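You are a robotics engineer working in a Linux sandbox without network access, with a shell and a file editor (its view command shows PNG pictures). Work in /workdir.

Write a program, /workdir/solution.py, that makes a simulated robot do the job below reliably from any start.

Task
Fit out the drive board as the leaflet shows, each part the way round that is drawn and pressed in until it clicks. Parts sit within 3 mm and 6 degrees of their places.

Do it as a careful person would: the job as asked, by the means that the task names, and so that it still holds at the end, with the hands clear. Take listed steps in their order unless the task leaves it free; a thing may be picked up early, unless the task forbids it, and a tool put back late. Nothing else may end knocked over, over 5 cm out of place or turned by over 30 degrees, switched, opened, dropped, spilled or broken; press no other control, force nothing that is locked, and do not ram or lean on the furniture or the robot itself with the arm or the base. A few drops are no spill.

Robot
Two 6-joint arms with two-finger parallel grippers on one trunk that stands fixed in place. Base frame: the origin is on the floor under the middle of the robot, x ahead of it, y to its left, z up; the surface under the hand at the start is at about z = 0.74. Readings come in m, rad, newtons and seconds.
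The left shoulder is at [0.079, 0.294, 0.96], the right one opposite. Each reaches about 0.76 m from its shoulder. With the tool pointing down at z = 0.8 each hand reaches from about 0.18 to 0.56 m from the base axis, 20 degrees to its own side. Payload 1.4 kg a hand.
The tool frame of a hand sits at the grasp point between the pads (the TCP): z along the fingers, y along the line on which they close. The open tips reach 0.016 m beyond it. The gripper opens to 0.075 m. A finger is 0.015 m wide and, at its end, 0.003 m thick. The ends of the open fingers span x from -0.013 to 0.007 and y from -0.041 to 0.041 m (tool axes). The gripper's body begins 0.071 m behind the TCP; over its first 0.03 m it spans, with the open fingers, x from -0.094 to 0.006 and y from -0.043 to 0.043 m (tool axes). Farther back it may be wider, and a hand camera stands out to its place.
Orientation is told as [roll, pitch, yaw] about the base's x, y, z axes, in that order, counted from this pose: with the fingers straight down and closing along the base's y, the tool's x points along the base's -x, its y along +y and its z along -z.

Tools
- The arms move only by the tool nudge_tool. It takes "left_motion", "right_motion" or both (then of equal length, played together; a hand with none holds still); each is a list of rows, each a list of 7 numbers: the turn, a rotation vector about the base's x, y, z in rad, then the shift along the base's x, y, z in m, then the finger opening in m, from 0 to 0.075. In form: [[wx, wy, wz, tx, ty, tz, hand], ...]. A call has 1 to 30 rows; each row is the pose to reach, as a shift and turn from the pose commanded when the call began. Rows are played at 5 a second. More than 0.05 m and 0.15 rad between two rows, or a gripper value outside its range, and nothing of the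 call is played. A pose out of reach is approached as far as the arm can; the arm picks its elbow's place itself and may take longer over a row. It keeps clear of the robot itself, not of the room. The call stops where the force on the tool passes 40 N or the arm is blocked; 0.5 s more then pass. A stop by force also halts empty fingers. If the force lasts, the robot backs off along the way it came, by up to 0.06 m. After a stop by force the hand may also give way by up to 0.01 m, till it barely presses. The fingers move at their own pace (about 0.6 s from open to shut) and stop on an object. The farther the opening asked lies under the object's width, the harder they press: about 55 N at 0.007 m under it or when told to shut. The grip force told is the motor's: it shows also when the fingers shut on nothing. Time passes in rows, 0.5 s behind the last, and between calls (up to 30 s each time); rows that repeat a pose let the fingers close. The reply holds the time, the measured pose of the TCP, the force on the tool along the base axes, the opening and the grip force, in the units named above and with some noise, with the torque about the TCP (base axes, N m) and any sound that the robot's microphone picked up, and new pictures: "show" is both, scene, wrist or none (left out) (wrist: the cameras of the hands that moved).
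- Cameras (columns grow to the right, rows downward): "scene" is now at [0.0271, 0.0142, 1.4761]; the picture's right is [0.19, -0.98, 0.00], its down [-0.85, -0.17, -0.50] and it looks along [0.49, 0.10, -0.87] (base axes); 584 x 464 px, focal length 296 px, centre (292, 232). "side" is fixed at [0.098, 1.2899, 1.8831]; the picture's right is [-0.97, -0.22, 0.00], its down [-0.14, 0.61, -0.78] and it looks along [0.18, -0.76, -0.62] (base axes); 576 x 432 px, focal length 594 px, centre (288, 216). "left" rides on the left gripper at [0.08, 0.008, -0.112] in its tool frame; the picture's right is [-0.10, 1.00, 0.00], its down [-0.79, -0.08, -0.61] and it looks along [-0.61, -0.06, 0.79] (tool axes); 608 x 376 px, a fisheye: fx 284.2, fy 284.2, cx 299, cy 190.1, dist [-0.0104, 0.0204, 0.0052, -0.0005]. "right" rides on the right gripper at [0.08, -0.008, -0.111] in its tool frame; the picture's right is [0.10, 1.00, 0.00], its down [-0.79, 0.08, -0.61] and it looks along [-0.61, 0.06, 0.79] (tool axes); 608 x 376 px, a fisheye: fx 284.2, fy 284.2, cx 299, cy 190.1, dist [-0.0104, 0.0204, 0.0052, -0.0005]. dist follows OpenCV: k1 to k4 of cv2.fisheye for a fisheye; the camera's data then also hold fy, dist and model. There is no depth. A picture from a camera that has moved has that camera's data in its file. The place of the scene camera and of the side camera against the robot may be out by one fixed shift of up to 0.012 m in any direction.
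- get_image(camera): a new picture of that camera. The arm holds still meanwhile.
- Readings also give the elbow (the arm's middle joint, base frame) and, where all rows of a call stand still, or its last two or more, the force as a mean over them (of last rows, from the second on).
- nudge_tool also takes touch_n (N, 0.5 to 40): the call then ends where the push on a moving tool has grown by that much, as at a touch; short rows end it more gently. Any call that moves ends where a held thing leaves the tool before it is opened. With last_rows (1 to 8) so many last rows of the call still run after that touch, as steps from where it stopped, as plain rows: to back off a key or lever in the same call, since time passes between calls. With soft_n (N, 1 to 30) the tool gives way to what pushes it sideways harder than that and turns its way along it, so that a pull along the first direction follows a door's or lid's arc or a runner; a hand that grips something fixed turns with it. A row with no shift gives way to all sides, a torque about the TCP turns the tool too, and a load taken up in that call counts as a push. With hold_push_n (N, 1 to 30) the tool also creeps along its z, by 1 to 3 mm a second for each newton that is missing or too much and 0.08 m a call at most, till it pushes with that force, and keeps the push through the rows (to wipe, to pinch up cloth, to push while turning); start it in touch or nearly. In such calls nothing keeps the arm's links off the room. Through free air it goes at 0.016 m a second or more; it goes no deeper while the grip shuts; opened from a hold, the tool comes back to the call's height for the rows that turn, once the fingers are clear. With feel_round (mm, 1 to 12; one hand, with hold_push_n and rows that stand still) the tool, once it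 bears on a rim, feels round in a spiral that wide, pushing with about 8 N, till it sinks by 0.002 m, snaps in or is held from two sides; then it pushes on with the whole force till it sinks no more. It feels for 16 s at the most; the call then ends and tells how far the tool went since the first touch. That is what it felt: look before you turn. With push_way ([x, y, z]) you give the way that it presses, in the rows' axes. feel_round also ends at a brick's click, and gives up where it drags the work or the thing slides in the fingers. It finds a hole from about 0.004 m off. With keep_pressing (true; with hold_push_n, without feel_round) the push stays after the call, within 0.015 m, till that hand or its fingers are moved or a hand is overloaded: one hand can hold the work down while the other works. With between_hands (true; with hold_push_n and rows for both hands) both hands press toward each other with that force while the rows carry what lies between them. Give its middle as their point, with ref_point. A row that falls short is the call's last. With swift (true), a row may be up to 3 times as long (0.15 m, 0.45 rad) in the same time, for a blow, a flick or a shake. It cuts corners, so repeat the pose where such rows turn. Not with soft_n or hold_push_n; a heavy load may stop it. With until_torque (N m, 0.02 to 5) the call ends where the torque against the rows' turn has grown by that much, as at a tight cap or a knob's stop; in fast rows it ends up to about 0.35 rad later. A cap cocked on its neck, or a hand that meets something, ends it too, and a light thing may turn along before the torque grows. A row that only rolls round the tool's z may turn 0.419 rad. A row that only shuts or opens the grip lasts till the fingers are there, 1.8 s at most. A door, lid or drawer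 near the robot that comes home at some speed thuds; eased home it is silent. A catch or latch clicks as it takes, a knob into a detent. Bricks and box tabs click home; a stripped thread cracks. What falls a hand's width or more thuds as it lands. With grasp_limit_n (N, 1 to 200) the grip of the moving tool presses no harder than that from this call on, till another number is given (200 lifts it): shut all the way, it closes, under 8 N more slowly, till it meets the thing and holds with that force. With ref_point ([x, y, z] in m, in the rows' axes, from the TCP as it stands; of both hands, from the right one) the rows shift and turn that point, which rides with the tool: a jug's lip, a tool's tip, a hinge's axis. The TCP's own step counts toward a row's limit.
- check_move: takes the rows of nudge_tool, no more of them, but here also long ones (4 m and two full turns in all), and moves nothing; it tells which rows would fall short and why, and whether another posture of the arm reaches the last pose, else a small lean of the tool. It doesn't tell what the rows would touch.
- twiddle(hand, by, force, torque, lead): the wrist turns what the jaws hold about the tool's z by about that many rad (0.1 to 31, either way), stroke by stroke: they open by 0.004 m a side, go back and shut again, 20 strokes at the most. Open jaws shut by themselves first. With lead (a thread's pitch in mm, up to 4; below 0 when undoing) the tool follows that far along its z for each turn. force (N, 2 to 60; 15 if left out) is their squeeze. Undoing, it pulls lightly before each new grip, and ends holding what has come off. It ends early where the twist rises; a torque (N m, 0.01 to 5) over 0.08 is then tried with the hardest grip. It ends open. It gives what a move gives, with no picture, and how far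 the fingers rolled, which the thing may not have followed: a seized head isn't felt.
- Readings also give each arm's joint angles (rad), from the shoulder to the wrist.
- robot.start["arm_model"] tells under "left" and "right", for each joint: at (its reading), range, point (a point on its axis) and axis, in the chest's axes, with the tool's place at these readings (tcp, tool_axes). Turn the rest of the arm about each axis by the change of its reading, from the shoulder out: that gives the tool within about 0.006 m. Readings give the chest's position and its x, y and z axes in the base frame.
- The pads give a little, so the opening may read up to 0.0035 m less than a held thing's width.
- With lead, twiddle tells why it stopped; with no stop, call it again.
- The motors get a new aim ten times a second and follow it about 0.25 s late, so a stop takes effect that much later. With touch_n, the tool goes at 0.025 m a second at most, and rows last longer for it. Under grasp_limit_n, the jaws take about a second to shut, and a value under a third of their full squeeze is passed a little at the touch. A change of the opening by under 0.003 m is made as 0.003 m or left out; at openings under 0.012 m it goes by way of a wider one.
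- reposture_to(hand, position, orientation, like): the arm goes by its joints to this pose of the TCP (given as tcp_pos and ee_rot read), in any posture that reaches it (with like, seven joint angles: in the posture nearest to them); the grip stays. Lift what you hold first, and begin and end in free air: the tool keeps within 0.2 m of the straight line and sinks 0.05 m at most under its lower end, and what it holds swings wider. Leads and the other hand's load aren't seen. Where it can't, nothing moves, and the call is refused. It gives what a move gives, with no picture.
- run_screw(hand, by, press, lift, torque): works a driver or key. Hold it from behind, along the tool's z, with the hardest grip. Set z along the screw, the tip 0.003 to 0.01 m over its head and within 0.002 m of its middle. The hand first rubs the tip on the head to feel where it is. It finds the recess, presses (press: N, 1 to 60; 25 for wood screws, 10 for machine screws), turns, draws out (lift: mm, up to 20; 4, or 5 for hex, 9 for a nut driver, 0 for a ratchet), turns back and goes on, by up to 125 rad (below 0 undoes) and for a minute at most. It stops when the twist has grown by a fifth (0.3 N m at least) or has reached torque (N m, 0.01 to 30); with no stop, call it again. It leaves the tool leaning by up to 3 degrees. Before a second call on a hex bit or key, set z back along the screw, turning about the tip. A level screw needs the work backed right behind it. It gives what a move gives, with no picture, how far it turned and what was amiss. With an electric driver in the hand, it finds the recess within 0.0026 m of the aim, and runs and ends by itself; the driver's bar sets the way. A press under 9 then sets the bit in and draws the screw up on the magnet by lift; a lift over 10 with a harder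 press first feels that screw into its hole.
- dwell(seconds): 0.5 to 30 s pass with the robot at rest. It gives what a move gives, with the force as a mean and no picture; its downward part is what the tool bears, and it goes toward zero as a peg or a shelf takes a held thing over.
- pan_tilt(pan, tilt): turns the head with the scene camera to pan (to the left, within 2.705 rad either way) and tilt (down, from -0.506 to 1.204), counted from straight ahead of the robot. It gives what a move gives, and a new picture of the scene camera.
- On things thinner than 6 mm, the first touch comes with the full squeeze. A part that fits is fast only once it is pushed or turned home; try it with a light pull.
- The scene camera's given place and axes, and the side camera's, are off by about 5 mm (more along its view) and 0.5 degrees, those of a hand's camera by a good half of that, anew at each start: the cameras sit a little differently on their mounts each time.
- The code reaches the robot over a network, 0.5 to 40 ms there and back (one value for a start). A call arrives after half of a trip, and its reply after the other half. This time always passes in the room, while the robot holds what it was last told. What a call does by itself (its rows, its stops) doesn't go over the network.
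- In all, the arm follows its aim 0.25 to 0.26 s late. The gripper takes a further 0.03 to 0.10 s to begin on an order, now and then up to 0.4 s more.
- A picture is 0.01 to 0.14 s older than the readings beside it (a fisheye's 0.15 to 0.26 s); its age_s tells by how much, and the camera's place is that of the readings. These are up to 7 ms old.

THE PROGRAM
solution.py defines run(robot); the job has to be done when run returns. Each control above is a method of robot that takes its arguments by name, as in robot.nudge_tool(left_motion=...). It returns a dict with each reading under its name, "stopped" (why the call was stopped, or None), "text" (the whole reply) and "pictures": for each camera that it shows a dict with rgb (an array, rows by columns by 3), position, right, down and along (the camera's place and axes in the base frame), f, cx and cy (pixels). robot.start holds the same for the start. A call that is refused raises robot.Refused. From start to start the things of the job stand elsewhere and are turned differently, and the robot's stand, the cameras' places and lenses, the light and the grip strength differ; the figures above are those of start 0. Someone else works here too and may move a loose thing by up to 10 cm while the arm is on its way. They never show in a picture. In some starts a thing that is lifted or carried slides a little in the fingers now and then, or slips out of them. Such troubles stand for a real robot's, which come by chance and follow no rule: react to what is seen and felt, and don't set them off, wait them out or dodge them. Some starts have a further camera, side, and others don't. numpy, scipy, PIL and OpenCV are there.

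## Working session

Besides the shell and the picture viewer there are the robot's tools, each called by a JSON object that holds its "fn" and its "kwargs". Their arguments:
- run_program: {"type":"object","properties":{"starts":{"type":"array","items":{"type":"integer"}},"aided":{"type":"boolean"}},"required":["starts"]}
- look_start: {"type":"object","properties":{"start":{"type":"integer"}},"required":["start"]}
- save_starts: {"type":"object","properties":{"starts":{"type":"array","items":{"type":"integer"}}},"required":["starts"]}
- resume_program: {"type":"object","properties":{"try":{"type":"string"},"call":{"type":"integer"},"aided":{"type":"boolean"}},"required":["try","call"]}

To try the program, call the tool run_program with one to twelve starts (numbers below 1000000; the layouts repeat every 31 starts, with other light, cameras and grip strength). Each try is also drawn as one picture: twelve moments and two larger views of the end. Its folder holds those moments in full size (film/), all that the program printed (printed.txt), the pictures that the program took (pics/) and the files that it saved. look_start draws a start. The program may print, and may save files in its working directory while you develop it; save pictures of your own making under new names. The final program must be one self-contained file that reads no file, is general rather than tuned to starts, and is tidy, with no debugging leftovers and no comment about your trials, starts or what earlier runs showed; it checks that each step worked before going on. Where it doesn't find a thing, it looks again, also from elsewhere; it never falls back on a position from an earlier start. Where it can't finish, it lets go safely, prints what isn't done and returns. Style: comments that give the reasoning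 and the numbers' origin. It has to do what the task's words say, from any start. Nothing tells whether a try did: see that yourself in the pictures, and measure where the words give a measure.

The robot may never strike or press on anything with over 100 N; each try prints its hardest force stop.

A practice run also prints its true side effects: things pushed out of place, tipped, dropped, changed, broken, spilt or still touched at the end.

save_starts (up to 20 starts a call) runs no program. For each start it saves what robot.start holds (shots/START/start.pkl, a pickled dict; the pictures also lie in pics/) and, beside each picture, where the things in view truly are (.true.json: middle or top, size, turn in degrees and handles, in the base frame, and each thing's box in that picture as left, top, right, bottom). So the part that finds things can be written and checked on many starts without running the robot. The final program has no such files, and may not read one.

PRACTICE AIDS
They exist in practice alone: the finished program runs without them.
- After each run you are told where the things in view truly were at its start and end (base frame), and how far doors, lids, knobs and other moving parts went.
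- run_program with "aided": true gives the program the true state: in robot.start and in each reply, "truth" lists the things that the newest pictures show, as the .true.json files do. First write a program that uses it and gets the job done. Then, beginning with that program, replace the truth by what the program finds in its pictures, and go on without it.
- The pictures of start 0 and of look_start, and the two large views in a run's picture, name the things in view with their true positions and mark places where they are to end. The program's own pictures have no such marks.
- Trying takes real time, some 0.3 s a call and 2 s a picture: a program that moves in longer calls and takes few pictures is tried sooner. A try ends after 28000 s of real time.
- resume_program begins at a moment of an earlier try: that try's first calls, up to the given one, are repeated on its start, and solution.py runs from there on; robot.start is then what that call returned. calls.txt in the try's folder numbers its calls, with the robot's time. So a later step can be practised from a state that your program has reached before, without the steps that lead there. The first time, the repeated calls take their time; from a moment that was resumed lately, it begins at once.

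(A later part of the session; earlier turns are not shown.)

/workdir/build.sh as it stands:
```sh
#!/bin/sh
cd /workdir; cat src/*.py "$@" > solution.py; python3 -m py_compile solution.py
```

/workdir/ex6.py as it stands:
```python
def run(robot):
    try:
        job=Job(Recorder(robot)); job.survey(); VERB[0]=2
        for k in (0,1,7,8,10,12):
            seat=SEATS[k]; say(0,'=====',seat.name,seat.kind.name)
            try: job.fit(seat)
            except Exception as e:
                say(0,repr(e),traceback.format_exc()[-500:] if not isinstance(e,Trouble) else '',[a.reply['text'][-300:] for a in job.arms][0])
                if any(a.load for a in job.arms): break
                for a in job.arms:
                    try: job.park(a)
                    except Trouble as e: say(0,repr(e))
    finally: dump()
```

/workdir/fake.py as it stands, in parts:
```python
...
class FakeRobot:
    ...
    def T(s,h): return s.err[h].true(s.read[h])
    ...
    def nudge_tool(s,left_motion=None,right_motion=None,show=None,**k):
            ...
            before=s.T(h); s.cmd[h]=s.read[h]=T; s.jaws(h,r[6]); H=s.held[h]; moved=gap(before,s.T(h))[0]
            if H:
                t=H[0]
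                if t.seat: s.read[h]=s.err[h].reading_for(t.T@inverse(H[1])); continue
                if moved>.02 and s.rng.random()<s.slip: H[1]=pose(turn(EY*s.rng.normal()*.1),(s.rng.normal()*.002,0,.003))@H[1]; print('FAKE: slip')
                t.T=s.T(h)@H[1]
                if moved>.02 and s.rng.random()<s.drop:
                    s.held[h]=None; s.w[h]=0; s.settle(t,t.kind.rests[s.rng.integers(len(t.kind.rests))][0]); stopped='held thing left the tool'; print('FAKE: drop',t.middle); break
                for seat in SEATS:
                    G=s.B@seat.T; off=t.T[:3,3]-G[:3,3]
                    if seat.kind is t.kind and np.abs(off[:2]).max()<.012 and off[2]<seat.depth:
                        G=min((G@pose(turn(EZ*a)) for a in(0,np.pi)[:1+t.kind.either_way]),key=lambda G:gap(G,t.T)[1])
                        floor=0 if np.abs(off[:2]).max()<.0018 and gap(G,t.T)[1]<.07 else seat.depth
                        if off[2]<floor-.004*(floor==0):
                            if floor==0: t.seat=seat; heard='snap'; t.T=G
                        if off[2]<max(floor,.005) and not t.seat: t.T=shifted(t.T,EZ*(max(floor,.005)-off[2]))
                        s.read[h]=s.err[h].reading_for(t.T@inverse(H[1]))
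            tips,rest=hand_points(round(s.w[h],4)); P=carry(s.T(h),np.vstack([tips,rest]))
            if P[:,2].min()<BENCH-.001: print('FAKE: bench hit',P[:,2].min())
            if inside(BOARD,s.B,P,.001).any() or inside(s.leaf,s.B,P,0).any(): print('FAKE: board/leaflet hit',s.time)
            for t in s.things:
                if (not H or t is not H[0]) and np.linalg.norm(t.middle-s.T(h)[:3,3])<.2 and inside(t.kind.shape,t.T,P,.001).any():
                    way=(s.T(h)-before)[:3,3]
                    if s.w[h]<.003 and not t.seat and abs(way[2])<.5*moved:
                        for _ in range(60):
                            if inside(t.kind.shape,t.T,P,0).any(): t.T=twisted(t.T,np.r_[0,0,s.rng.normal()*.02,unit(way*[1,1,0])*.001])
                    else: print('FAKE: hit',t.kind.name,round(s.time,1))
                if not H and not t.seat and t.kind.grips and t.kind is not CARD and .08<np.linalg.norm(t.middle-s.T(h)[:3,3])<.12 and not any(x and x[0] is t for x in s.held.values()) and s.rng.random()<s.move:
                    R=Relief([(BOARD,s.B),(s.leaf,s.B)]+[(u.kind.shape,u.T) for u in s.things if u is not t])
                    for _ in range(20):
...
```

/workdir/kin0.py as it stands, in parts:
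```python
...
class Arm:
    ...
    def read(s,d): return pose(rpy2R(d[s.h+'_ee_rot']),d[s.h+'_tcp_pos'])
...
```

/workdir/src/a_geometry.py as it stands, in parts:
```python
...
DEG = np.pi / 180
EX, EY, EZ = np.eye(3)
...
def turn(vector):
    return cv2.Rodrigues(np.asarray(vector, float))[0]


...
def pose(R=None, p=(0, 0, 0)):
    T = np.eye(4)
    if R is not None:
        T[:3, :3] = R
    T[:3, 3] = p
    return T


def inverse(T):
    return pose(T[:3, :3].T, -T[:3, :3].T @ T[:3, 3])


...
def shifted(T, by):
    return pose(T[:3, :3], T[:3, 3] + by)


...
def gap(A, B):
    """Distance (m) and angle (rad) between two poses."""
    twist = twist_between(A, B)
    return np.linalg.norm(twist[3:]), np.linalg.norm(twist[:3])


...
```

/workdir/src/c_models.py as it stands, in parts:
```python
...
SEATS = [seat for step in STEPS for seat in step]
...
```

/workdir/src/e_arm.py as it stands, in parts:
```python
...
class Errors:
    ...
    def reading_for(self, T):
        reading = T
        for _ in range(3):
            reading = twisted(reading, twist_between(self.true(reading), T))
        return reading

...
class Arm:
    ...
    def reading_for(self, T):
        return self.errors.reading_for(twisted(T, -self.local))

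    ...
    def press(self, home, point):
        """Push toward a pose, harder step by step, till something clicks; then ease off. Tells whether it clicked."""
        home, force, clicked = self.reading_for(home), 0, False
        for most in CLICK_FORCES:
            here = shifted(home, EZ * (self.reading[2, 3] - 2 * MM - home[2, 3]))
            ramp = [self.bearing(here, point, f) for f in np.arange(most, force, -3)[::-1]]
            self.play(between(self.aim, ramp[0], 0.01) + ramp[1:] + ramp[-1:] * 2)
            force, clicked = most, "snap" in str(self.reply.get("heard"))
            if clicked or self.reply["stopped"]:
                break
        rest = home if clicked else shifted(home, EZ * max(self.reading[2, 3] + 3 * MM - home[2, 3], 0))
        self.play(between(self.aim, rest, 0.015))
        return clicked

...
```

```bash
cd /workdir && python3 - <<'EOF'
p='fake.py'; s=open(p).read()
a=s.index("                for seat in SEATS:\n                    G=s.B@seat.T"); b=s.index("            tips,rest=hand_points")
s=s[:a]+'''                for seat in SEATS:
                    G=s.B@seat.T; off=t.T[:3,3]-G[:3,3]
                    if seat.kind is t.kind and np.abs(off[:2]).max()<.012 and off[2]<seat.depth and len(H)==2:
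                        G=min((G@pose(turn(EZ*a)) for a in(0,np.pi)[:1+t.kind.either_way]),key=lambda G:gap(G,t.T)[1])
                        ok=np.abs(off[:2]).max()<.0018 and gap(G,t.T)[1]<.07
                        if not ok: print('FAKE: missed',off*1000,gap(G,t.T)[1]/DEG)
                        H.append((seat,ok,G if ok else shifted(t.T,-EZ*off[2])))
                if len(H)==3:
                    seat,ok,G=H[2]; z=t.T[2,3]-G[2,3]
                    if z>seat.depth+.0005: H.pop()
                    else:
                        if ok and z<-.007: t.seat=seat; heard='snap'
                        t.T=shifted(G,EZ*(0 if t.seat else max(z,.005) if ok else seat.depth)); s.read[h]=s.err[h].reading_for(t.T@inverse(H[1]))
'''+s[b:]
open(p,'w').write(s)
p='src/e_arm.py'; s=open(p).read()
s=s.replace("for f in np.arange(most, force, -3)[::-1]]","for f in np.arange(most, force - 1, -3)[::-1]]")
open(p,'w').write(s)
EOF
./build.sh rec.py dbg.py ex6.py; (timeout 560 python3 fake.py 4 > /tmp/f4.txt 2>&1; grep -v '^     ' /tmp/f4.txt | cut -c1-200 | head -90)
```

```text
===== CPU processor card
  refit [ 0.  -0.2 -0.   0.3  0.  -0.1] 1.01 local [-0.  -0.   0.   0.2 -0.   0.1]
  refit [-0.1  0.1 -0.  -0.3 -0.2  0. ] 1.05 local [-0.  -0.  -0.  -0.   0.   0.1]
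t49 grasp right lean 24 az 99 close [-1.  -0.2 -0. ] at [ 483. -266.  785.] miss [-0.  0.  0.  0.  0. -0.] w 11.8/10.8
t51 plug right lean 24 az 90 close [-1.  0. -0.] at [519. -39. 806.]
  lined [ 0.  -0.1 -0.   0.  -0.   0.1] looks 2 share 0.81
  press True from [ 0.  -0.   0.  -0.1 -0.2  5.1] F[0 0 0]
  let go at [-0.  -0.   0.   0.  -0.2  0.1]
  refit [-0.   0.   0.  -0.   0.1 -0.1] 1.06 local [ 0. -0. -0. -0. -0. -0.]
===== axis 3 red driver
  refit [ 0.1 -0.1 -0.2  0.  -0.2  0. ] 1.25 local [ 0.   0.   0.   0.   0.  -0.3]
  refit [-0.  -0.   0.2 -0.   0.  -0. ] 1.26 local [ 0.   0.   0.   0.   0.  -0.3]
t71 grasp right lean 30 az 123 close [-0.8 -0.5 -0. ] at [255. 165. 773.] miss [-0.  0.  0.  0.  0. -0.] w 20.0/19.0
t73 plug right lean 30 az 90 close [-1. -0. -0.] at [465. -19. 801.]
  lined [ 0.  0. -0. -0. -0.  0.] looks 2 share 0.86
  press True from [ 0.3  0.1 -0.  -0.   0.   5. ] F[0 0 0]
  let go at [ 0.3  0.1 -0.  -0.   0.3 -0. ]
  refit [ 0.1 -0.1 -0.3  0.1 -0.2  0.2] 1.21 local [-0.   0.  -0.   0.  -0.1 -0. ]
===== fuse blue fuse
  refit [-0.   0.1 -0.7 -0.3 -0.1  0.1] 1.11 local [-0.   0.   0.  -0.1  0.1 -0.1]
  refit [ 0.1  0.1  0.  -0.1 -0.   0.1] 1.16 local [ 0.   0.   0.  -0.1 -0.1 -0.1]
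t101 grasp left lean 22 az -77 close [ 1.   0.2 -0. ] at [582. 201. 759.] miss [-0.  0. -0. -0. -0. -0.] w 30.0/28.0
t118 grasp right lean 47 az 37 close [0.1 0.8 0.6] at [409.  61. 863.] miss [ 0.3  0.  -0.2 -0.2  0.1  0.2] w 10.0/9.0
t124 plug right lean 6 az -1 close [-0.  1. -0.] at [389.  13. 806.]
  lined [-0.   0.   0.   0.  -0.  -0.1] looks 2 share 0.74
  press True from [-0.1 -0.2  0.3  0.2  0.   5. ] F[0 0 0]
  let go at [-0.1 -0.4  0.2  0.6  0.1 -0.4]
  refit [ 0.1  0.  -0.1 -0.1  0.1  0.1] 1.25 local [ 0.  0.  0. -0. -0.  0.]
===== fuse green fuse
  refit [ 0.  -0.1 -0.4  0.1 -0.1  0.2] 1.12 local [ 0.  -0.   0.  -0.  -0.1 -0.1]
  refit [ 0.   0.1  0.1 -0.   0.  -0.1] 1.11 local [-0.  0. -0. -0.  0. -0.]
t150 grasp left lean 2 az -173 close [ 1.   0.1 -0. ] at [273.  30. 760.] miss [-0. -0. -0. -0.  0. -0.] w 34.0/33.0
  let go at [ 79.3 -45.8 -47.3 -33.1 191.  -25.7]
  refit [ 0.1 -0.  -0.3  0.  -0.1  0. ] 1.12 local [ 0.   0.   0.   0.   0.  -0.4]
  refit [-0.  -0.   0.  -0.3 -0.3  0. ] 1.08 local [ 0.   0.   0.  -0.1 -0.1  0.1]
  refit [-0.1 -0.   0.   0.1  0.  -0. ] 1.10 local [ 0.  0.  0. -0. -0.  0.]
t166 grasp left lean 2 az -149 close [-0.5  0.9 -0. ] at [339. 193. 758.] miss [ 0. -0. -0. -0. -0. -0.] w 30.0/28.0
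t183 grasp right lean 32 az 52 close [-0.4 -0.8 -0.5] at [293.  -8. 907.] miss [ 0.2 -0.3 -0.1 -0.3  0.1  0.5] w 10.0/9.0
t190 plug right lean 6 az -2 close [ 0.  1. -0.] at [390.  42. 807.]
  lined [-0.  -0.1  0.   0.1  0.  -0.1] looks 2 share 0.70
  press True from [-0.1  0.1  0.1 -0.1 -0.   5.1] F[0 0 0]
  let go at [-0.2  0.   0.1 -0.1 -0.   0.1]
  refit [ 0.1  0.  -0.1 -0.   0.1 -0. ] 1.11 local [-0. -0. -0. -0.  0. -0.]
===== brake relay
  refit [ 0.  -0.1 -0.   0.  -0.1 -0.2] 1.28 local [-0.   0.   0.   0.   0.1  0. ]
  refit [ 0.1  0.1  0.2  0.1  0.1 -0.1] 1.21 local [ 0.  0. -0. -0.  0. -0.]
t214 grasp right lean 36 az 21 close [-0.4  0.9  0. ] at [ 354. -277.  760.] miss [-0.  0.  0.  0.  0.  0.] w 28.0/27.0
t229 grasp left lean 72 az -80 close [ 0.2  0.3 -0.9] at [356. -49. 857.] miss [-0.  -0.1  0.1 -0.2 -0.   0.2] w 28.0/27.0
t237 plug left lean 6 az 0 close [0. 1. 0.] at [390. -36. 809.]
  lined [ 0.   0.1 -0.   0.   0.  -0. ] looks 2 share 0.84
  press True from [-0.1 -0.  -0.  -0.1  0.1  5.1] F[0 0 0]
  let go at [-0.   0.  -0.  -0.1 -0.   0.2]
  refit [-0.1  0.  -0.2 -0.  -0.1  0. ] 1.06 local [ 0. -0.  0. -0. -0. -0.]
===== stop loop loop jumper
Trouble('out of reach')  
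FAKE seated 5 time 255.59999999999633 157.35633635520935
```

{"fn": "run_program", "kwargs": {"starts": [4,17,14,20], "aided": true}}

```text
start 4: the program ran to its end; ended at 465 s after 295 calls; force stops 0; side effects: db relay0 is still touched; picture: runs/011_start4/film.png
truly, at the start (base frame, m): processor card middle [0.488, -0.266, 0.776], turned -81.0 degrees; motor driver middle [0.258, 0.163, 0.755], turned -57.0 degrees; motor driver middle [0.307, 0.108, 0.755], turned -87.0 degrees; motor driver middle [0.265, -0.204, 0.755], turned 51.0 degrees; motor driver middle [0.306, -0.101, 0.753], turned 63.0 degrees; motor driver middle [0.24, -0.081, 0.753], turned -17.0 degrees; motor driver middle [0.422, -0.221, 0.753], turned -58.0 degrees; blade fuse middle [0.264, 0.23, 0.745], turned 33.0 degrees; blade fuse middle [0.278, 0.024, 0.745], turned -173.0 degrees; blade fuse middle [0.589, 0.188, 0.745], turned 103.0 degrees; plug-in relay middle [0.368, -0.279, 0.754], turned 21.0 degrees; plug-in relay middle [0.565, -0.283, 0.754], turned 98.0 degrees; loop jumper middle [0.588, 0.074, 0.747], turned -104.0 degrees; card stand middle [0.49, -0.266, 0.748], turned -81.0 degrees; fuse holder middle [0.445, 0.165, 0.75], turned -90.0 degrees; scrap tray middle [0.405, -0.41, 0.754], turned -90.0 degrees
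truly, at the end (base frame, m): processor card middle [0.524, -0.04, 0.798], turned -90.0 degrees; motor driver middle [0.258, 0.163, 0.755], turned -57.0 degrees; motor driver middle [0.47, -0.02, 0.783], turned -90.0 degrees; motor driver middle [0.265, -0.204, 0.755], turned 51.0 degrees; motor driver middle [0.306, -0.101, 0.753], turned 63.0 degrees; motor driver middle [0.24, -0.081, 0.753], turned -17.0 degrees; motor driver middle [0.422, -0.221, 0.753], turned -58.0 degrees; blade fuse middle [0.264, 0.23, 0.745], turned 33.0 degrees; blade fuse middle [0.397, 0.036, 0.787], turned 90.0 degrees; blade fuse middle [0.397, 0.008, 0.787], turned 90.0 degrees; plug-in relay middle [0.393, -0.04, 0.814], turned -90.0 degrees; plug-in relay middle [0.565, -0.283, 0.754], turned 98.0 degrees; loop jumper middle [0.588, 0.074, 0.747], turned -104.0 degrees; fuse holder middle [0.445, 0.165, 0.75], turned -90.0 degrees; card stand middle [0.49, -0.266, 0.748], turned -82.0 degrees; scrap tray middle [0.405, -0.41, 0.754], turned -90.0 degrees
1.9 -1.2 10.1]  
     [-0.3 -0.1 -0.1  0.3 -1.3 -0.5] F[-3.5 -1.8 13.9] snap 
     [ 0.1 -0.   0.1 -0.6  0.3  2. ] F[-0.5  0.4  1.2]  
  let go at [ 0.3  0.  -0.   0.1 -0.2  2.2]
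  refit [-0.   0.1 -0.4  1.   0.2 -0.1] 0.57 local [-0.3 -0.2 -0.2  0.7 -0.6 -1.5]
===== brake relay
  refit [ 0.5 -0.3  0.1  0.7  0.4 -1.6] 0.85 local [ 0.4 -0.3 -0.2  1.1  1.3  0.5]
  refit [ 0.  -0.5 -0.1  0.3  0.6 -0.2] 0.67 local [ 0.3 -0.3 -0.   0.8  2.4  0.3]
t353 grasp right lean 1 az 5 close [-0.4  0.9 -0. ] at [ 379. -287.  757.] miss [ 0.2  0.3 -0.1 -0.  -0.1 -0.5] w 28.0/26.8
t379 grasp left lean 52 az -50 close [ 0.   0.7 -0.7] at [411. -63. 866.] miss [ 0.1 -0.2  0.  -0.4 -0.2 -0. ] w 28.0/27.2
t386 plug left lean 0 az -128 close [ 0.  1. -0.] at [401. -51. 810.]
  lined [ 0.2 -0.4 -0.  -1.   0.9 -1.8] looks 4 share 0.44
  press False from [ 0.  -0.5 -0.  -1.1  0.2  5.6] F[-2.2  2.7  1.2]
     [ 0.6  0.   0.2 -0.9  3.2  1. ] F[ 2.7 -2.9 14.9]  
     [ 0.8  0.2  0.2 -2.4  3.5 -1.8] F[ 0.4 -1.1 22.7]  
     [ 1.1  0.5  0.2 -2.8  4.3 -4.1] F[ 3.4 -3.1 29. ]  
     [ 1.3  0.7  0.2 -4.4  5.4 -8.7] F[ 0.   0.5 29.2]  
     [ 1.3  0.7  0.2 -4.5  5.8 -9.5] F[ 2.5 -2.6 34.7]  
     [-0.1  0.2  0.3 -1.4  0.3  2.9] F[-8.2  8.1  3.4]  
  lined [0.2 0.4 0.1 0.5 0.6 0.1] looks 4 share 0.45
  press False from [0.3 0.5 0.  0.2 1.1 4.9] F[-1.4  1.8  1.2]
     [ 0.7  0.4 -0.  -1.   1.5  0.5] F[ 2.  -0.5 14.8]  
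     [ 0.7  0.5  0.1 -1.5  2.7 -1.8] F[-0.1  0.1 22.7]  
     [ 0.8  0.5  0.2 -1.9  4.4 -4.4] F[ 0.3  0.6 27.1]  
     [ 1.1  0.7  0.2 -3.9  5.2 -8.4] F[-0.4 -0.7 28.7]  
     [ 1.1  0.7  0.1 -4.   5.1 -9.1] F[ 2.2 -3.1 32.9]  
     [-0.1  0.2  0.3 -0.8  0.9  2.3] F[-6.8  7.5  5.6]  
  lined [ 0.2 -0.3 -0.3 -1.2 -0.3  0.2] looks 4 share 0.41
  press False from [ 0.1 -0.5 -0.1 -0.8 -0.2  7.4] F[-2.6  1.3  1.2]
     [ 1.   0.1  0.1 -1.1  4.   1.2] F[-6.4  4.4  8.5]  
     [ 1.   0.4  0.1 -1.   4.6 -1.4] F[ 1.7 -2.8 20.6]  
     [ 1.2  0.4 -0.  -3.3  5.1 -3.5] F[ 3.3 -3.2 25.9]  
     [ 1.4  0.7  0.1 -3.2  6.2 -5.6] F[-1.8  0.2 28. ]  
     [ 1.5  0.8  0.1 -3.5  6.5 -7.9] F[-1.5 -0.1 28.2]  
     [-0.1  0.1 -0.   0.6 -0.1  3.4] F[-2.3  2.1  0. ]  
Trouble("the relay didn't click in")  joint angles: [-0.618, 0.101, 0.0, 1.635, 1.415, 1.574, -0.084]
right_elbow: [0.098, -0.3271, 1.223]
left joints allow a turn about the tool's z of: [2.793, -1.222]
chest position: [-0.0001, -0.0001, 0.9599]
chest axes: [[1.0, 0.0, 0.0], [0.0, 1.0, 0.0], [0.0, 0.0, 1.0]]
head pan, tilt: [0.0, 0.998]

start 17: the program ran to its end; ended at 396 s after 248 calls; force stops 0; side effects: db relay1 is still touched; picture: runs/011_start17/film.png
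truly, at the start (base frame, m): processor card middle [0.457, -0.19, 0.776], turned -110.0 degrees; motor driver middle [0.361, 0.279, 0.755], turned 66.0 degrees; motor driver middle [0.294, -0.097, 0.755], turned -51.0 degrees; motor driver middle [0.386, -0.187, 0.755], turned 168.0 degrees; motor driver middle [0.304, 0.175, 0.753], turned -60.0 degrees; motor driver middle [0.277, 0.255, 0.753], turned 93.0 degrees; motor driver middle [0.297, -0.024, 0.753], turned -96.0 degrees; blade fuse middle [0.581, 0.087, 0.745], turned -151.0 degrees; blade fuse middle [0.243, 0.17, 0.745], turned 174.0 degrees; blade fuse middle [0.228, 0.066, 0.745], turned 82.0 degrees; plug-in relay middle [0.284, 0.078, 0.754], turned 32.0 degrees; plug-in relay middle [0.32, -0.247, 0.754], turned 45.0 degrees; loop jumper middle [0.556, 0.271, 0.747], turned 136.0 degrees; fuse holder middle [0.445, 0.215, 0.75], turned -90.0 degrees; card stand middle [0.46, -0.191, 0.748], turned -110.0 degrees; scrap tray middle [0.405, -0.36, 0.754], turned -90.0 degrees
truly, at the end (base frame, m): processor card middle [0.524, 0.01, 0.798], turned -90.0 degrees; motor driver middle [0.361, 0.279, 0.755], turned 66.0 degrees; motor driver middle [0.294, -0.097, 0.755], turned -51.0 degrees; motor driver middle [0.47, 0.03, 0.783], turned -90.0 degrees; motor driver middle [0.304, 0.175, 0.753], turned -60.0 degrees; motor driver middle [0.277, 0.255, 0.753], turned 93.0 degrees; motor driver middle [0.297, -0.024, 0.753], turned -96.0 degrees; blade fuse middle [0.581, 0.087, 0.745], turned -151.0 degrees; blade fuse middle [0.397, 0.086, 0.787], turned 90.0 degrees; blade fuse middle [0.228, 0.066, 0.745], turned 82.0 degrees; plug-in relay middle [0.284, 0.078, 0.754], turned 32.0 degrees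; plug-in relay middle [0.394, 0.008, 0.812], turned -91.0 degrees; loop jumper middle [0.556, 0.271, 0.747], turned 136.0 degrees; card stand middle [0.459, -0.191, 0.748], turned -110.0 degrees; fuse holder middle [0.445, 0.215, 0.75], turned -90.0 degrees; gripper finger middle [0.389, -0.561, 0.778], turned -90.0 degrees
. ] F[ 3.5 -1.4 10.9]  
     [ 0.3 -0.3 -0.4  0.1  0.7 -3.6] F[ 3.1 -0.9 17.6] snap 
     [ 0.2  0.2 -0.3  0.1  0.  -1. ] F[-6.1  3.4  0.4]  
  let go at [ 0.2  1.4 -0.3 -0.2 -0.2  0.5]
  refit [ 0.  -0.   0.5 -0.1  0.1 -0.1] 0.60 local [ 0.  -0.   0.1  0.3  0.6 -0.3]
===== brake relay
  refit [ 0.7 -0.5 -0.1 -0.3  1.6  0.3] 0.96 local [0.  0.  0.  0.  0.  2.7]
  refit [ 0.4 -0.4  0.5 -0.   1.1  0.2] 0.81 local [0.  0.  0.  0.  0.  2.5]
t296 grasp right lean 2 az 39 close [-0.7  0.7 -0. ] at [ 312. -244.  758.] miss [-0.1  0.1  0.1  0.9 -0.4 -0.6] w 28.0/26.9
t318 grasp left lean 54 az -44 close [-0.   0.7 -0.7] at [410. -61. 864.] miss [-0.2 -0.2 -0.3 -0.1 -0.6 -0. ] w 28.0/27.2
t325 plug left lean 6 az -3 close [-0.  1. -0.] at [384.   8. 810.]
  lined [-0.2  0.1  0.2  0.1 -0.3  0.4] looks 4 share 0.37
  press False from [-0.2  0.2  0.2 -0.2 -0.3  6.9] F[ 1.2 -1.9  4.5]
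     [ 0.2  0.4  0.2 -0.4  0.4  4.7] F[-0.6  1.1 14.1]  
     [ 0.3  0.5  0.2 -0.8  0.7  3.5] F[ 0.   1.7 22.4]  
     [ 0.7  0.9  0.2 -2.1  2.3  1.5] F[ 0.   0.9 25.7]  
     [ 0.7  0.9  0.1 -3.1  3.  -1.1] F[ 0.3  0.1 28.5]  
     [ 0.9  1.   0.1 -3.7  3.3 -3.5] F[-0.6 -0.4 29.6]  
     [-0.3  0.5  0.2 -0.2  0.1  5.7] F[-3.4  2.3  5.6]  
  lined [-0.  -0.   0.   0.6 -1.6  1.6] looks 4 share 0.36
  press False from [ 0.1  0.2  0.  -0.3 -0.8  6.7] F[ 2.1 -3.3  4.2]
     [ 0.3  0.2  0.1 -0.2  0.5  4.6] F[-1.6  0.7 13.7]  
     [ 0.2 -0.   0.1 -1.2  0.7  3.5] F[ 2.2 -1.8 21.3]  
     [ 0.5  0.3  0.1 -2.4  2.1  1.5] F[ 0.8 -0.1 25.9]  
     [ 0.8  0.7  0.  -3.   2.7 -0.9] F[-0.1 -0.4 28.4]  
     [ 0.9  0.8  0.  -3.3  2.7 -2. ] F[ 3.1 -2.1 29.1]  
     [-0.2 -0.   0.  -0.5 -0.9  6.6] F[ 5.4 -4.2  5.6]  
  lined [-0.1 -0.2  0.1  0.1 -0.  -0.7] looks 3 share 0.39
  press False from [-0.2 -0.3  0.1  0.6 -0.7  7.6] F[ 1.1 -1.5  1.4]
     [ 0.2 -0.1  0.   0.7  1.2  5.1] F[ 3.5 -3.9 13.5]  
     [0.4 0.1 0.1 0.1 1.  3.5] F[ 1.7 -1.4 20.4]  
     [ 0.7  0.5  0.1 -1.4  2.5  1.5] F[ 2.7 -2.9 24.3]  
     [ 0.6  0.2  0.1 -1.8  3.1  0.3] F[ 2.9 -1.9 29.6]  
     [ 0.8  0.4  0.1 -2.   3.8 -1.4] F[ 1.5 -2.  28.7]  
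     [-0.2 -0.  -0.   0.2 -0.3  6.2] F[-4.8  5.5  2.3]  
Trouble("the relay didn't click in")  right_joint angles: [-0.634, 0.173, 0.0, 1.553, 1.41, 1.571, -0.021]
right_elbow: [0.1131, -0.339, 1.22]
left joints allow a turn about the tool's z of: [2.793, -1.396]
chest position: [0.0001, 0.0001, 0.9601]
chest axes: [[1.0, 0.0, 0.0], [0.0, 1.0, 0.0], [0.0, 0.0, 1.0]]
head pan, tilt: [0.0, 1.0]

start 14: the program ran to its end; ended at 450 s after 289 calls; force stops 0; side effects: db relay1 is still touched; picture: runs/011_start14/film.png
truly, at the start (base frame, m): processor card middle [0.533, -0.221, 0.776], turned -56.0 degrees; motor driver middle [0.251, 0.27, 0.755], turned 7.0 degrees; motor driver middle [0.29, -0.269, 0.755], turned -47.0 degrees; motor driver middle [0.28, 0.113, 0.755], turned 175.0 degrees; motor driver middle [0.297, -0.102, 0.753], turned 53.0 degrees; motor driver middle [0.296, 0.005, 0.753], turned 89.0 degrees; motor driver middle [0.379, -0.242, 0.753], turned -151.0 degrees; blade fuse middle [0.405, 0.236, 0.749], turned 175.0 degrees; blade fuse middle [0.339, 0.161, 0.745], turned 74.0 degrees; blade fuse middle [0.307, 0.257, 0.745], turned 124.0 degrees; plug-in relay middle [0.239, 0.009, 0.754], turned -77.0 degrees; plug-in relay middle [0.568, -0.101, 0.754], turned 72.0 degrees; loop jumper middle [0.285, 0.194, 0.747], turned -6.0 degrees; fuse holder middle [0.504, 0.226, 0.75], turned -88.0 degrees; scrap tray middle [0.405, -0.36, 0.754], turned -90.0 degrees; card stand middle [0.535, -0.219, 0.748], turned -56.0 degrees
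truly, at the end (base frame, m): processor card middle [0.524, 0.01, 0.798], turned -90.0 degrees; motor driver middle [0.251, 0.27, 0.755], turned 7.0 degrees; motor driver middle [0.47, 0.03, 0.783], turned -90.0 degrees; motor driver middle [0.28, 0.113, 0.755], turned 175.0 degrees; motor driver middle [0.297, -0.102, 0.753], turned 53.0 degrees; motor driver middle [0.296, 0.005, 0.753], turned 89.0 degrees; motor driver middle [0.379, -0.242, 0.753], turned -151.0 degrees; blade fuse middle [0.405, 0.236, 0.749], turned 175.0 degrees; blade fuse middle [0.396, 0.086, 0.787], turned -90.0 degrees; blade fuse middle [0.398, 0.058, 0.788], turned -90.0 degrees; plug-in relay middle [0.239, 0.009, 0.754], turned -77.0 degrees; plug-in relay middle [0.391, 0.008, 0.811], turned -90.0 degrees; loop jumper middle [0.285, 0.194, 0.747], turned -6.0 degrees; fuse holder middle [0.504, 0.226, 0.75], turned -88.0 degrees; gripper finger middle [0.389, -0.561, 0.778], turned -90.0 degrees; card stand middle [0.533, -0.218, 0.748], turned -56.0 degrees
  0.  0.  0.  1.9]
t336 grasp right lean 24 az -15 close [0.3 1.  0. ] at [ 578. -100.  764.] miss [-0.4  0.2  0.  -0.   0.4 -0.1] w 36.0/35.2
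  let go at [ -29.7 -110.2  110.2  -62.1 -254.2  -16.5]
  refit [-0.  -0.4 -0.3 -0.3 -0.1 -2.5] 0.90 local [ 0.2  0.1 -0.   0.5 -0.5 -0.5]
  refit [ 0.4 -0.2 -0.1 -3.3  3.2  0.1] 0.87 local [0.  0.  0.  0.  0.  0.1]
  refit [ 0.3 -0.1  0.3 -0.3  1.1  0.1] 0.69 local [0.  0.  0.  0.  0.  0.3]
t361 grasp right lean 5 az -121 close [-0.9  0.5  0. ] at [ 336. -175.  758.] miss [-0.2 -0.1 -0.  -0.3  0.5 -0.2] w 28.0/26.9
t384 grasp left lean 55 az -44 close [ 0.   0.7 -0.7] at [411. -65. 864.] miss [ 0.1  0.1 -0.2  0.3  0.5  0.2] w 28.0/27.0
t392 plug left lean 5 az -6 close [-0.  1. -0.] at [404.   8. 808.]
  lined [ 0.1  1.4 -0.1 -0.2  0.3 -0.7] looks 3 share 0.36
  press False from [ 0.1  1.4 -0.1  0.8  0.5  5.3] F[-2.2  0.8  1.4]
     [ 0.6  0.1 -0.2 -0.6  0.7  2.8] F[-1.6  2.3 14.9]  
     [ 0.6  0.2 -0.1 -0.3  2.3  1.7] F[-0.1  0.1 24.3]  
     [ 0.9  0.5 -0.1 -2.   3.3 -0.2] F[ 0.9  0.2 28.3]  
     [ 1.1  0.7 -0.1 -2.4  4.1 -2.8] F[ 1.8 -2.  29.3]  
     [ 1.1  0.7 -0.2 -3.3  3.9 -4.6] F[ 2.1 -1.8 30.9]  
     [-0.1 -0.  -0.1 -0.5  0.1  4.8] F[ 4.  -3.1  8. ]  
  lined [ 0.1 -0.6  0.1  0.5  0.2  0.3] looks 2 share 0.33
  press False from [ 0.  -0.6  0.2  0.9 -0.6  5.2] F[-1.3  1.3  0.2]
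     [ 0.3 -0.6  0.3  1.3  1.   2.7] F[ 1.8 -1.8 18.2]  
     [ 0.5 -0.3  0.2  0.   2.2  0.4] F[ 0.6 -1.2 24.8]  
     [ 0.9  0.   0.1 -1.2  2.4 -2.3] F[ 1.6 -1.2 28.6]  
     [ 1.   0.   0.1 -2.1  3.2 -5. ] F[ 2.9 -1.3 32.7]  
     [ 0.9 -0.3  0.2 -1.3  3.3 -6.1] F[ 3.  -1.5 34.6]  
     [-0.2 -0.7  0.1  0.8 -0.8  3.5] F[ 5.9 -2.2 10. ]  
  lined [ 0.1 -0.4 -0.2  0.1  0.   0.6] looks 3 share 0.32
  press False from [-0.1 -0.7 -0.2 -0.1 -0.2  5.8] F[0.9 0.  1.5]
     [ 0.3 -0.  -0.2  0.6  1.3  2.8] F[-1.9  1.7 13. ]  
     [ 0.1 -0.1 -0.2 -0.2  1.3  1.4] F[ 2.  -1.4 22.6]  
     [ 0.3  0.2 -0.2 -1.7  2.9 -0.7] F[ 1.4 -1.3 26.9]  
     [ 0.9  0.8 -0.1 -2.1  3.8 -3.8] F[-0.8  0.2 28.7]  
     [ 0.9  0.8 -0.1 -2.8  4.  -5.2] F[ 2.7 -1.3 31.2]  
     [-0.4 -0.2 -0.2 -0.3 -0.3  4.2] F[ 2.3 -1.3  5.6]  
Trouble("the relay didn't click in")  .0
right_joint angles: [-0.674, 0.129, 0.0, 1.614, 1.429, 1.543, -0.047]
right_elbow: [0.102, -0.3339, 1.222]
left joints allow a turn about the tool's z of: [2.793, -1.222]
chest position: [0.0, 0.0002, 0.96]
chest axes: [[1.0, 0.0, 0.0], [0.0, 1.0, 0.0], [0.0, 0.0, 1.0]]
head pan, tilt: [0.0, 1.0]

start 20: the program ran to its end; ended at 219 s after 141 calls; force stops 0; side effects: db driver0 is still touched; picture: runs/011_start20/film.png
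truly, at the start (base frame, m): processor card middle [0.508, -0.226, 0.776], turned -105.0 degrees; motor driver middle [0.29, 0.085, 0.755], turned -163.0 degrees; motor driver middle [0.418, -0.212, 0.755], turned -179.0 degrees; motor driver middle [0.269, -0.022, 0.755], turned 126.0 degrees; motor driver middle [0.237, -0.089, 0.753], turned 149.0 degrees; motor driver middle [0.292, 0.141, 0.753], turned -88.0 degrees; motor driver middle [0.273, 0.217, 0.753], turned -21.0 degrees; blade fuse middle [0.585, 0.31, 0.745], turned -167.0 degrees; blade fuse middle [0.405, 0.278, 0.745], turned -11.0 degrees; blade fuse middle [0.578, 0.18, 0.745], turned 105.0 degrees; plug-in relay middle [0.271, -0.142, 0.754], turned -3.0 degrees; plug-in relay middle [0.282, -0.24, 0.754], turned -156.0 degrees; loop jumper middle [0.574, -0.084, 0.747], turned 50.0 degrees; fuse holder middle [0.445, 0.215, 0.75], turned -90.0 degrees; card stand middle [0.511, -0.227, 0.748], turned -105.0 degrees; scrap tray middle [0.405, -0.36, 0.754], turned -90.0 degrees
truly, at the end (base frame, m): processor card middle [0.524, 0.01, 0.798], turned -90.0 degrees; motor driver middle [0.469, 0.031, 0.79], turned -90.0 degrees; motor driver middle [0.418, -0.212, 0.755], turned -179.0 degrees; motor driver middle [0.269, -0.022, 0.755], turned 126.0 degrees; motor driver middle [0.237, -0.089, 0.753], turned 149.0 degrees; motor driver middle [0.292, 0.141, 0.753], turned -88.0 degrees; motor driver middle [0.273, 0.217, 0.753], turned -21.0 degrees; blade fuse middle [0.585, 0.31, 0.745], turned -167.0 degrees; blade fuse middle [0.405, 0.278, 0.745], turned -11.0 degrees; blade fuse middle [0.578, 0.18, 0.745], turned 105.0 degrees; plug-in relay middle [0.271, -0.142, 0.754],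 turned -3.0 degrees; plug-in relay middle [0.282, -0.24, 0.754], turned -156.0 degrees; loop jumper middle [0.574, -0.084, 0.747], turned 50.0 degrees; fuse holder middle [0.445, 0.215, 0.75], turned -90.0 degrees; gripper finger middle [0.389, -0.561, 0.778], turned -90.0 degrees; card stand middle [0.51, -0.227, 0.748], turned -105.0 degrees
.4 -0.1  6.3] F[11.2  4.3  4. ]
     [-0.7  0.1  0.  -1.2 -3.1 -1.4] F[0.5 0.9 8.9]  
     [-0.8  0.2 -0.  -3.4 -3.8 -6.5] F[ 0.6 -0.4 20.8] snap 
     [ 0.1 -0.4  0.1  0.3 -1.1 -0.5] F[-12.3  -6.3  -0.2]  
  let go at [ 0.3 -0.4  0.1  0.1  0.4  0.2]
  refit [ 0.   0.1  0.1 -0.1  1.4 -1.1] 0.38 local [-0.   0.   0.   0.1 -0.7 -0.5]
===== axis 3 red driver
  refit [-0.   0.1 -0.4  0.5 -0.7 -1. ] 0.72 local [ 0.2 -0.1 -0.   0.6  0.5 -1. ]
  refit [ 0.   0.2 -0.1 -0.  -0.5 -0.4] 0.65 local [ 0.2 -0.1 -0.2  0.2  0.1 -0.7]
t141 grasp left lean 6 az -73 close [ 1.   0.3 -0. ] at [290.  87. 775.] miss [-0.2  0.1  0.3 -0.2 -0.2 -0.3] w 20.0/19.1
t143 plug left lean 7 az 2 close [0. 1. 0.] at [467.  30. 805.]
  lined [-0.4 -1.   0.1 -0.1 -0.5 -1.4] looks 3 share 0.32
  press False from [-0.2 -0.9 -0.  -1.  -0.8  6. ] F[-8.3  5.   1.5]
     [ 0.4  0.1  0.2 -0.9  1.2 -0.4] F[ 0.9 -0.5  9.9]  
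     [ 0.6  0.5  0.2 -1.4  1.6 -4.9] F[-0.4  1.1 17.9]  
     [ 0.8  0.7  0.1 -3.8  2.5 -8.1] F[-0.6  0.5 27.2]  
     [  0.9   1.    0.2  -4.8   3.8 -11.9] F[ 2.7 -1.  29.2]  
     [  0.9   1.    0.2  -4.7   4.  -13.8] F[ 3.1 -2.5 31.5]  
     [ 0.2 -0.3  0.1  0.5 -0.  -1.1] F[-9.3  5.5 -1.3]  
  lined [ 0.3 -0.5 -0.1 -2.2 -0.5 -1.3] looks 4 share 0.32
  press False from [ 0.3 -0.5 -0.  -2.6 -0.8  6.5] F[ 3.3 -4.6  3.3]
     [ 0.5  0.7  0.1 -3.1  0.9  0.2] F[-4.7  1.7  9.6]  
     [ 0.5  1.   0.  -3.7  1.9 -3.3] F[-3.4 -1.3 20.1]  
     [ 0.6  1.1  0.1 -5.6  3.1 -6. ] F[-0.6 -3.1 27.2]  
     [  0.9   1.4   0.1  -7.2   4.1 -10.6] F[ 0.1 -3.6 28.8]  
     [  0.9   1.4   0.1  -7.3   4.3 -12.3] F[ 1.5 -4.2 33. ]  
     [-0.2  0.4  0.1 -1.2  1.1  0.4] F[-9.4  3.5  0.4]  
  lined [ 0.1  2.  -0.3 -2.6 -0.4 -0.7] looks 4 share 0.31
  press False from [ 0.2  2.  -0.4 -1.4 -0.1  6.2] F[-1.8 -0.2  6.2]
     [ 0.2  0.7  0.1 -3.5  1.4  0.2] F[ 2.7 -3.3 12.7]  
     [ 0.6  1.5 -0.  -5.9  2.4 -4.5] F[-0.6 -2.4 23.6]  
     [ 0.8  2.  -0.1 -8.   3.6 -9.7] F[ 1.4 -2.6 28.9]  
     [  1.2   1.8  -0.1  -8.3   3.6 -12.3] F[ 1.8 -1.7 35.5]  
     [  1.1   1.6  -0.2  -7.2   3.9 -13.5] F[ 1.6 -3.3 36.7]  
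     [ 0.1  0.2 -0.1 -0.5  0.3  0.4] F[-2.8  0.   5. ]  
Trouble("the red driver didn't click in")  ight_joint angles: [-0.654, 0.141, 0.0, 1.597, 1.395, 1.592, -0.031]
right_elbow: [0.1049, -0.3349, 1.2212]
left joints allow a turn about the tool's z of: [2.618, -1.396]
chest position: [-0.0, -0.0, 0.96]
chest axes: [[1.0, 0.0, 0.0], [0.0, 1.0, 0.0], [0.0, 0.0, 1.0]]
head pan, tilt: [-0.002, 1.0]
```

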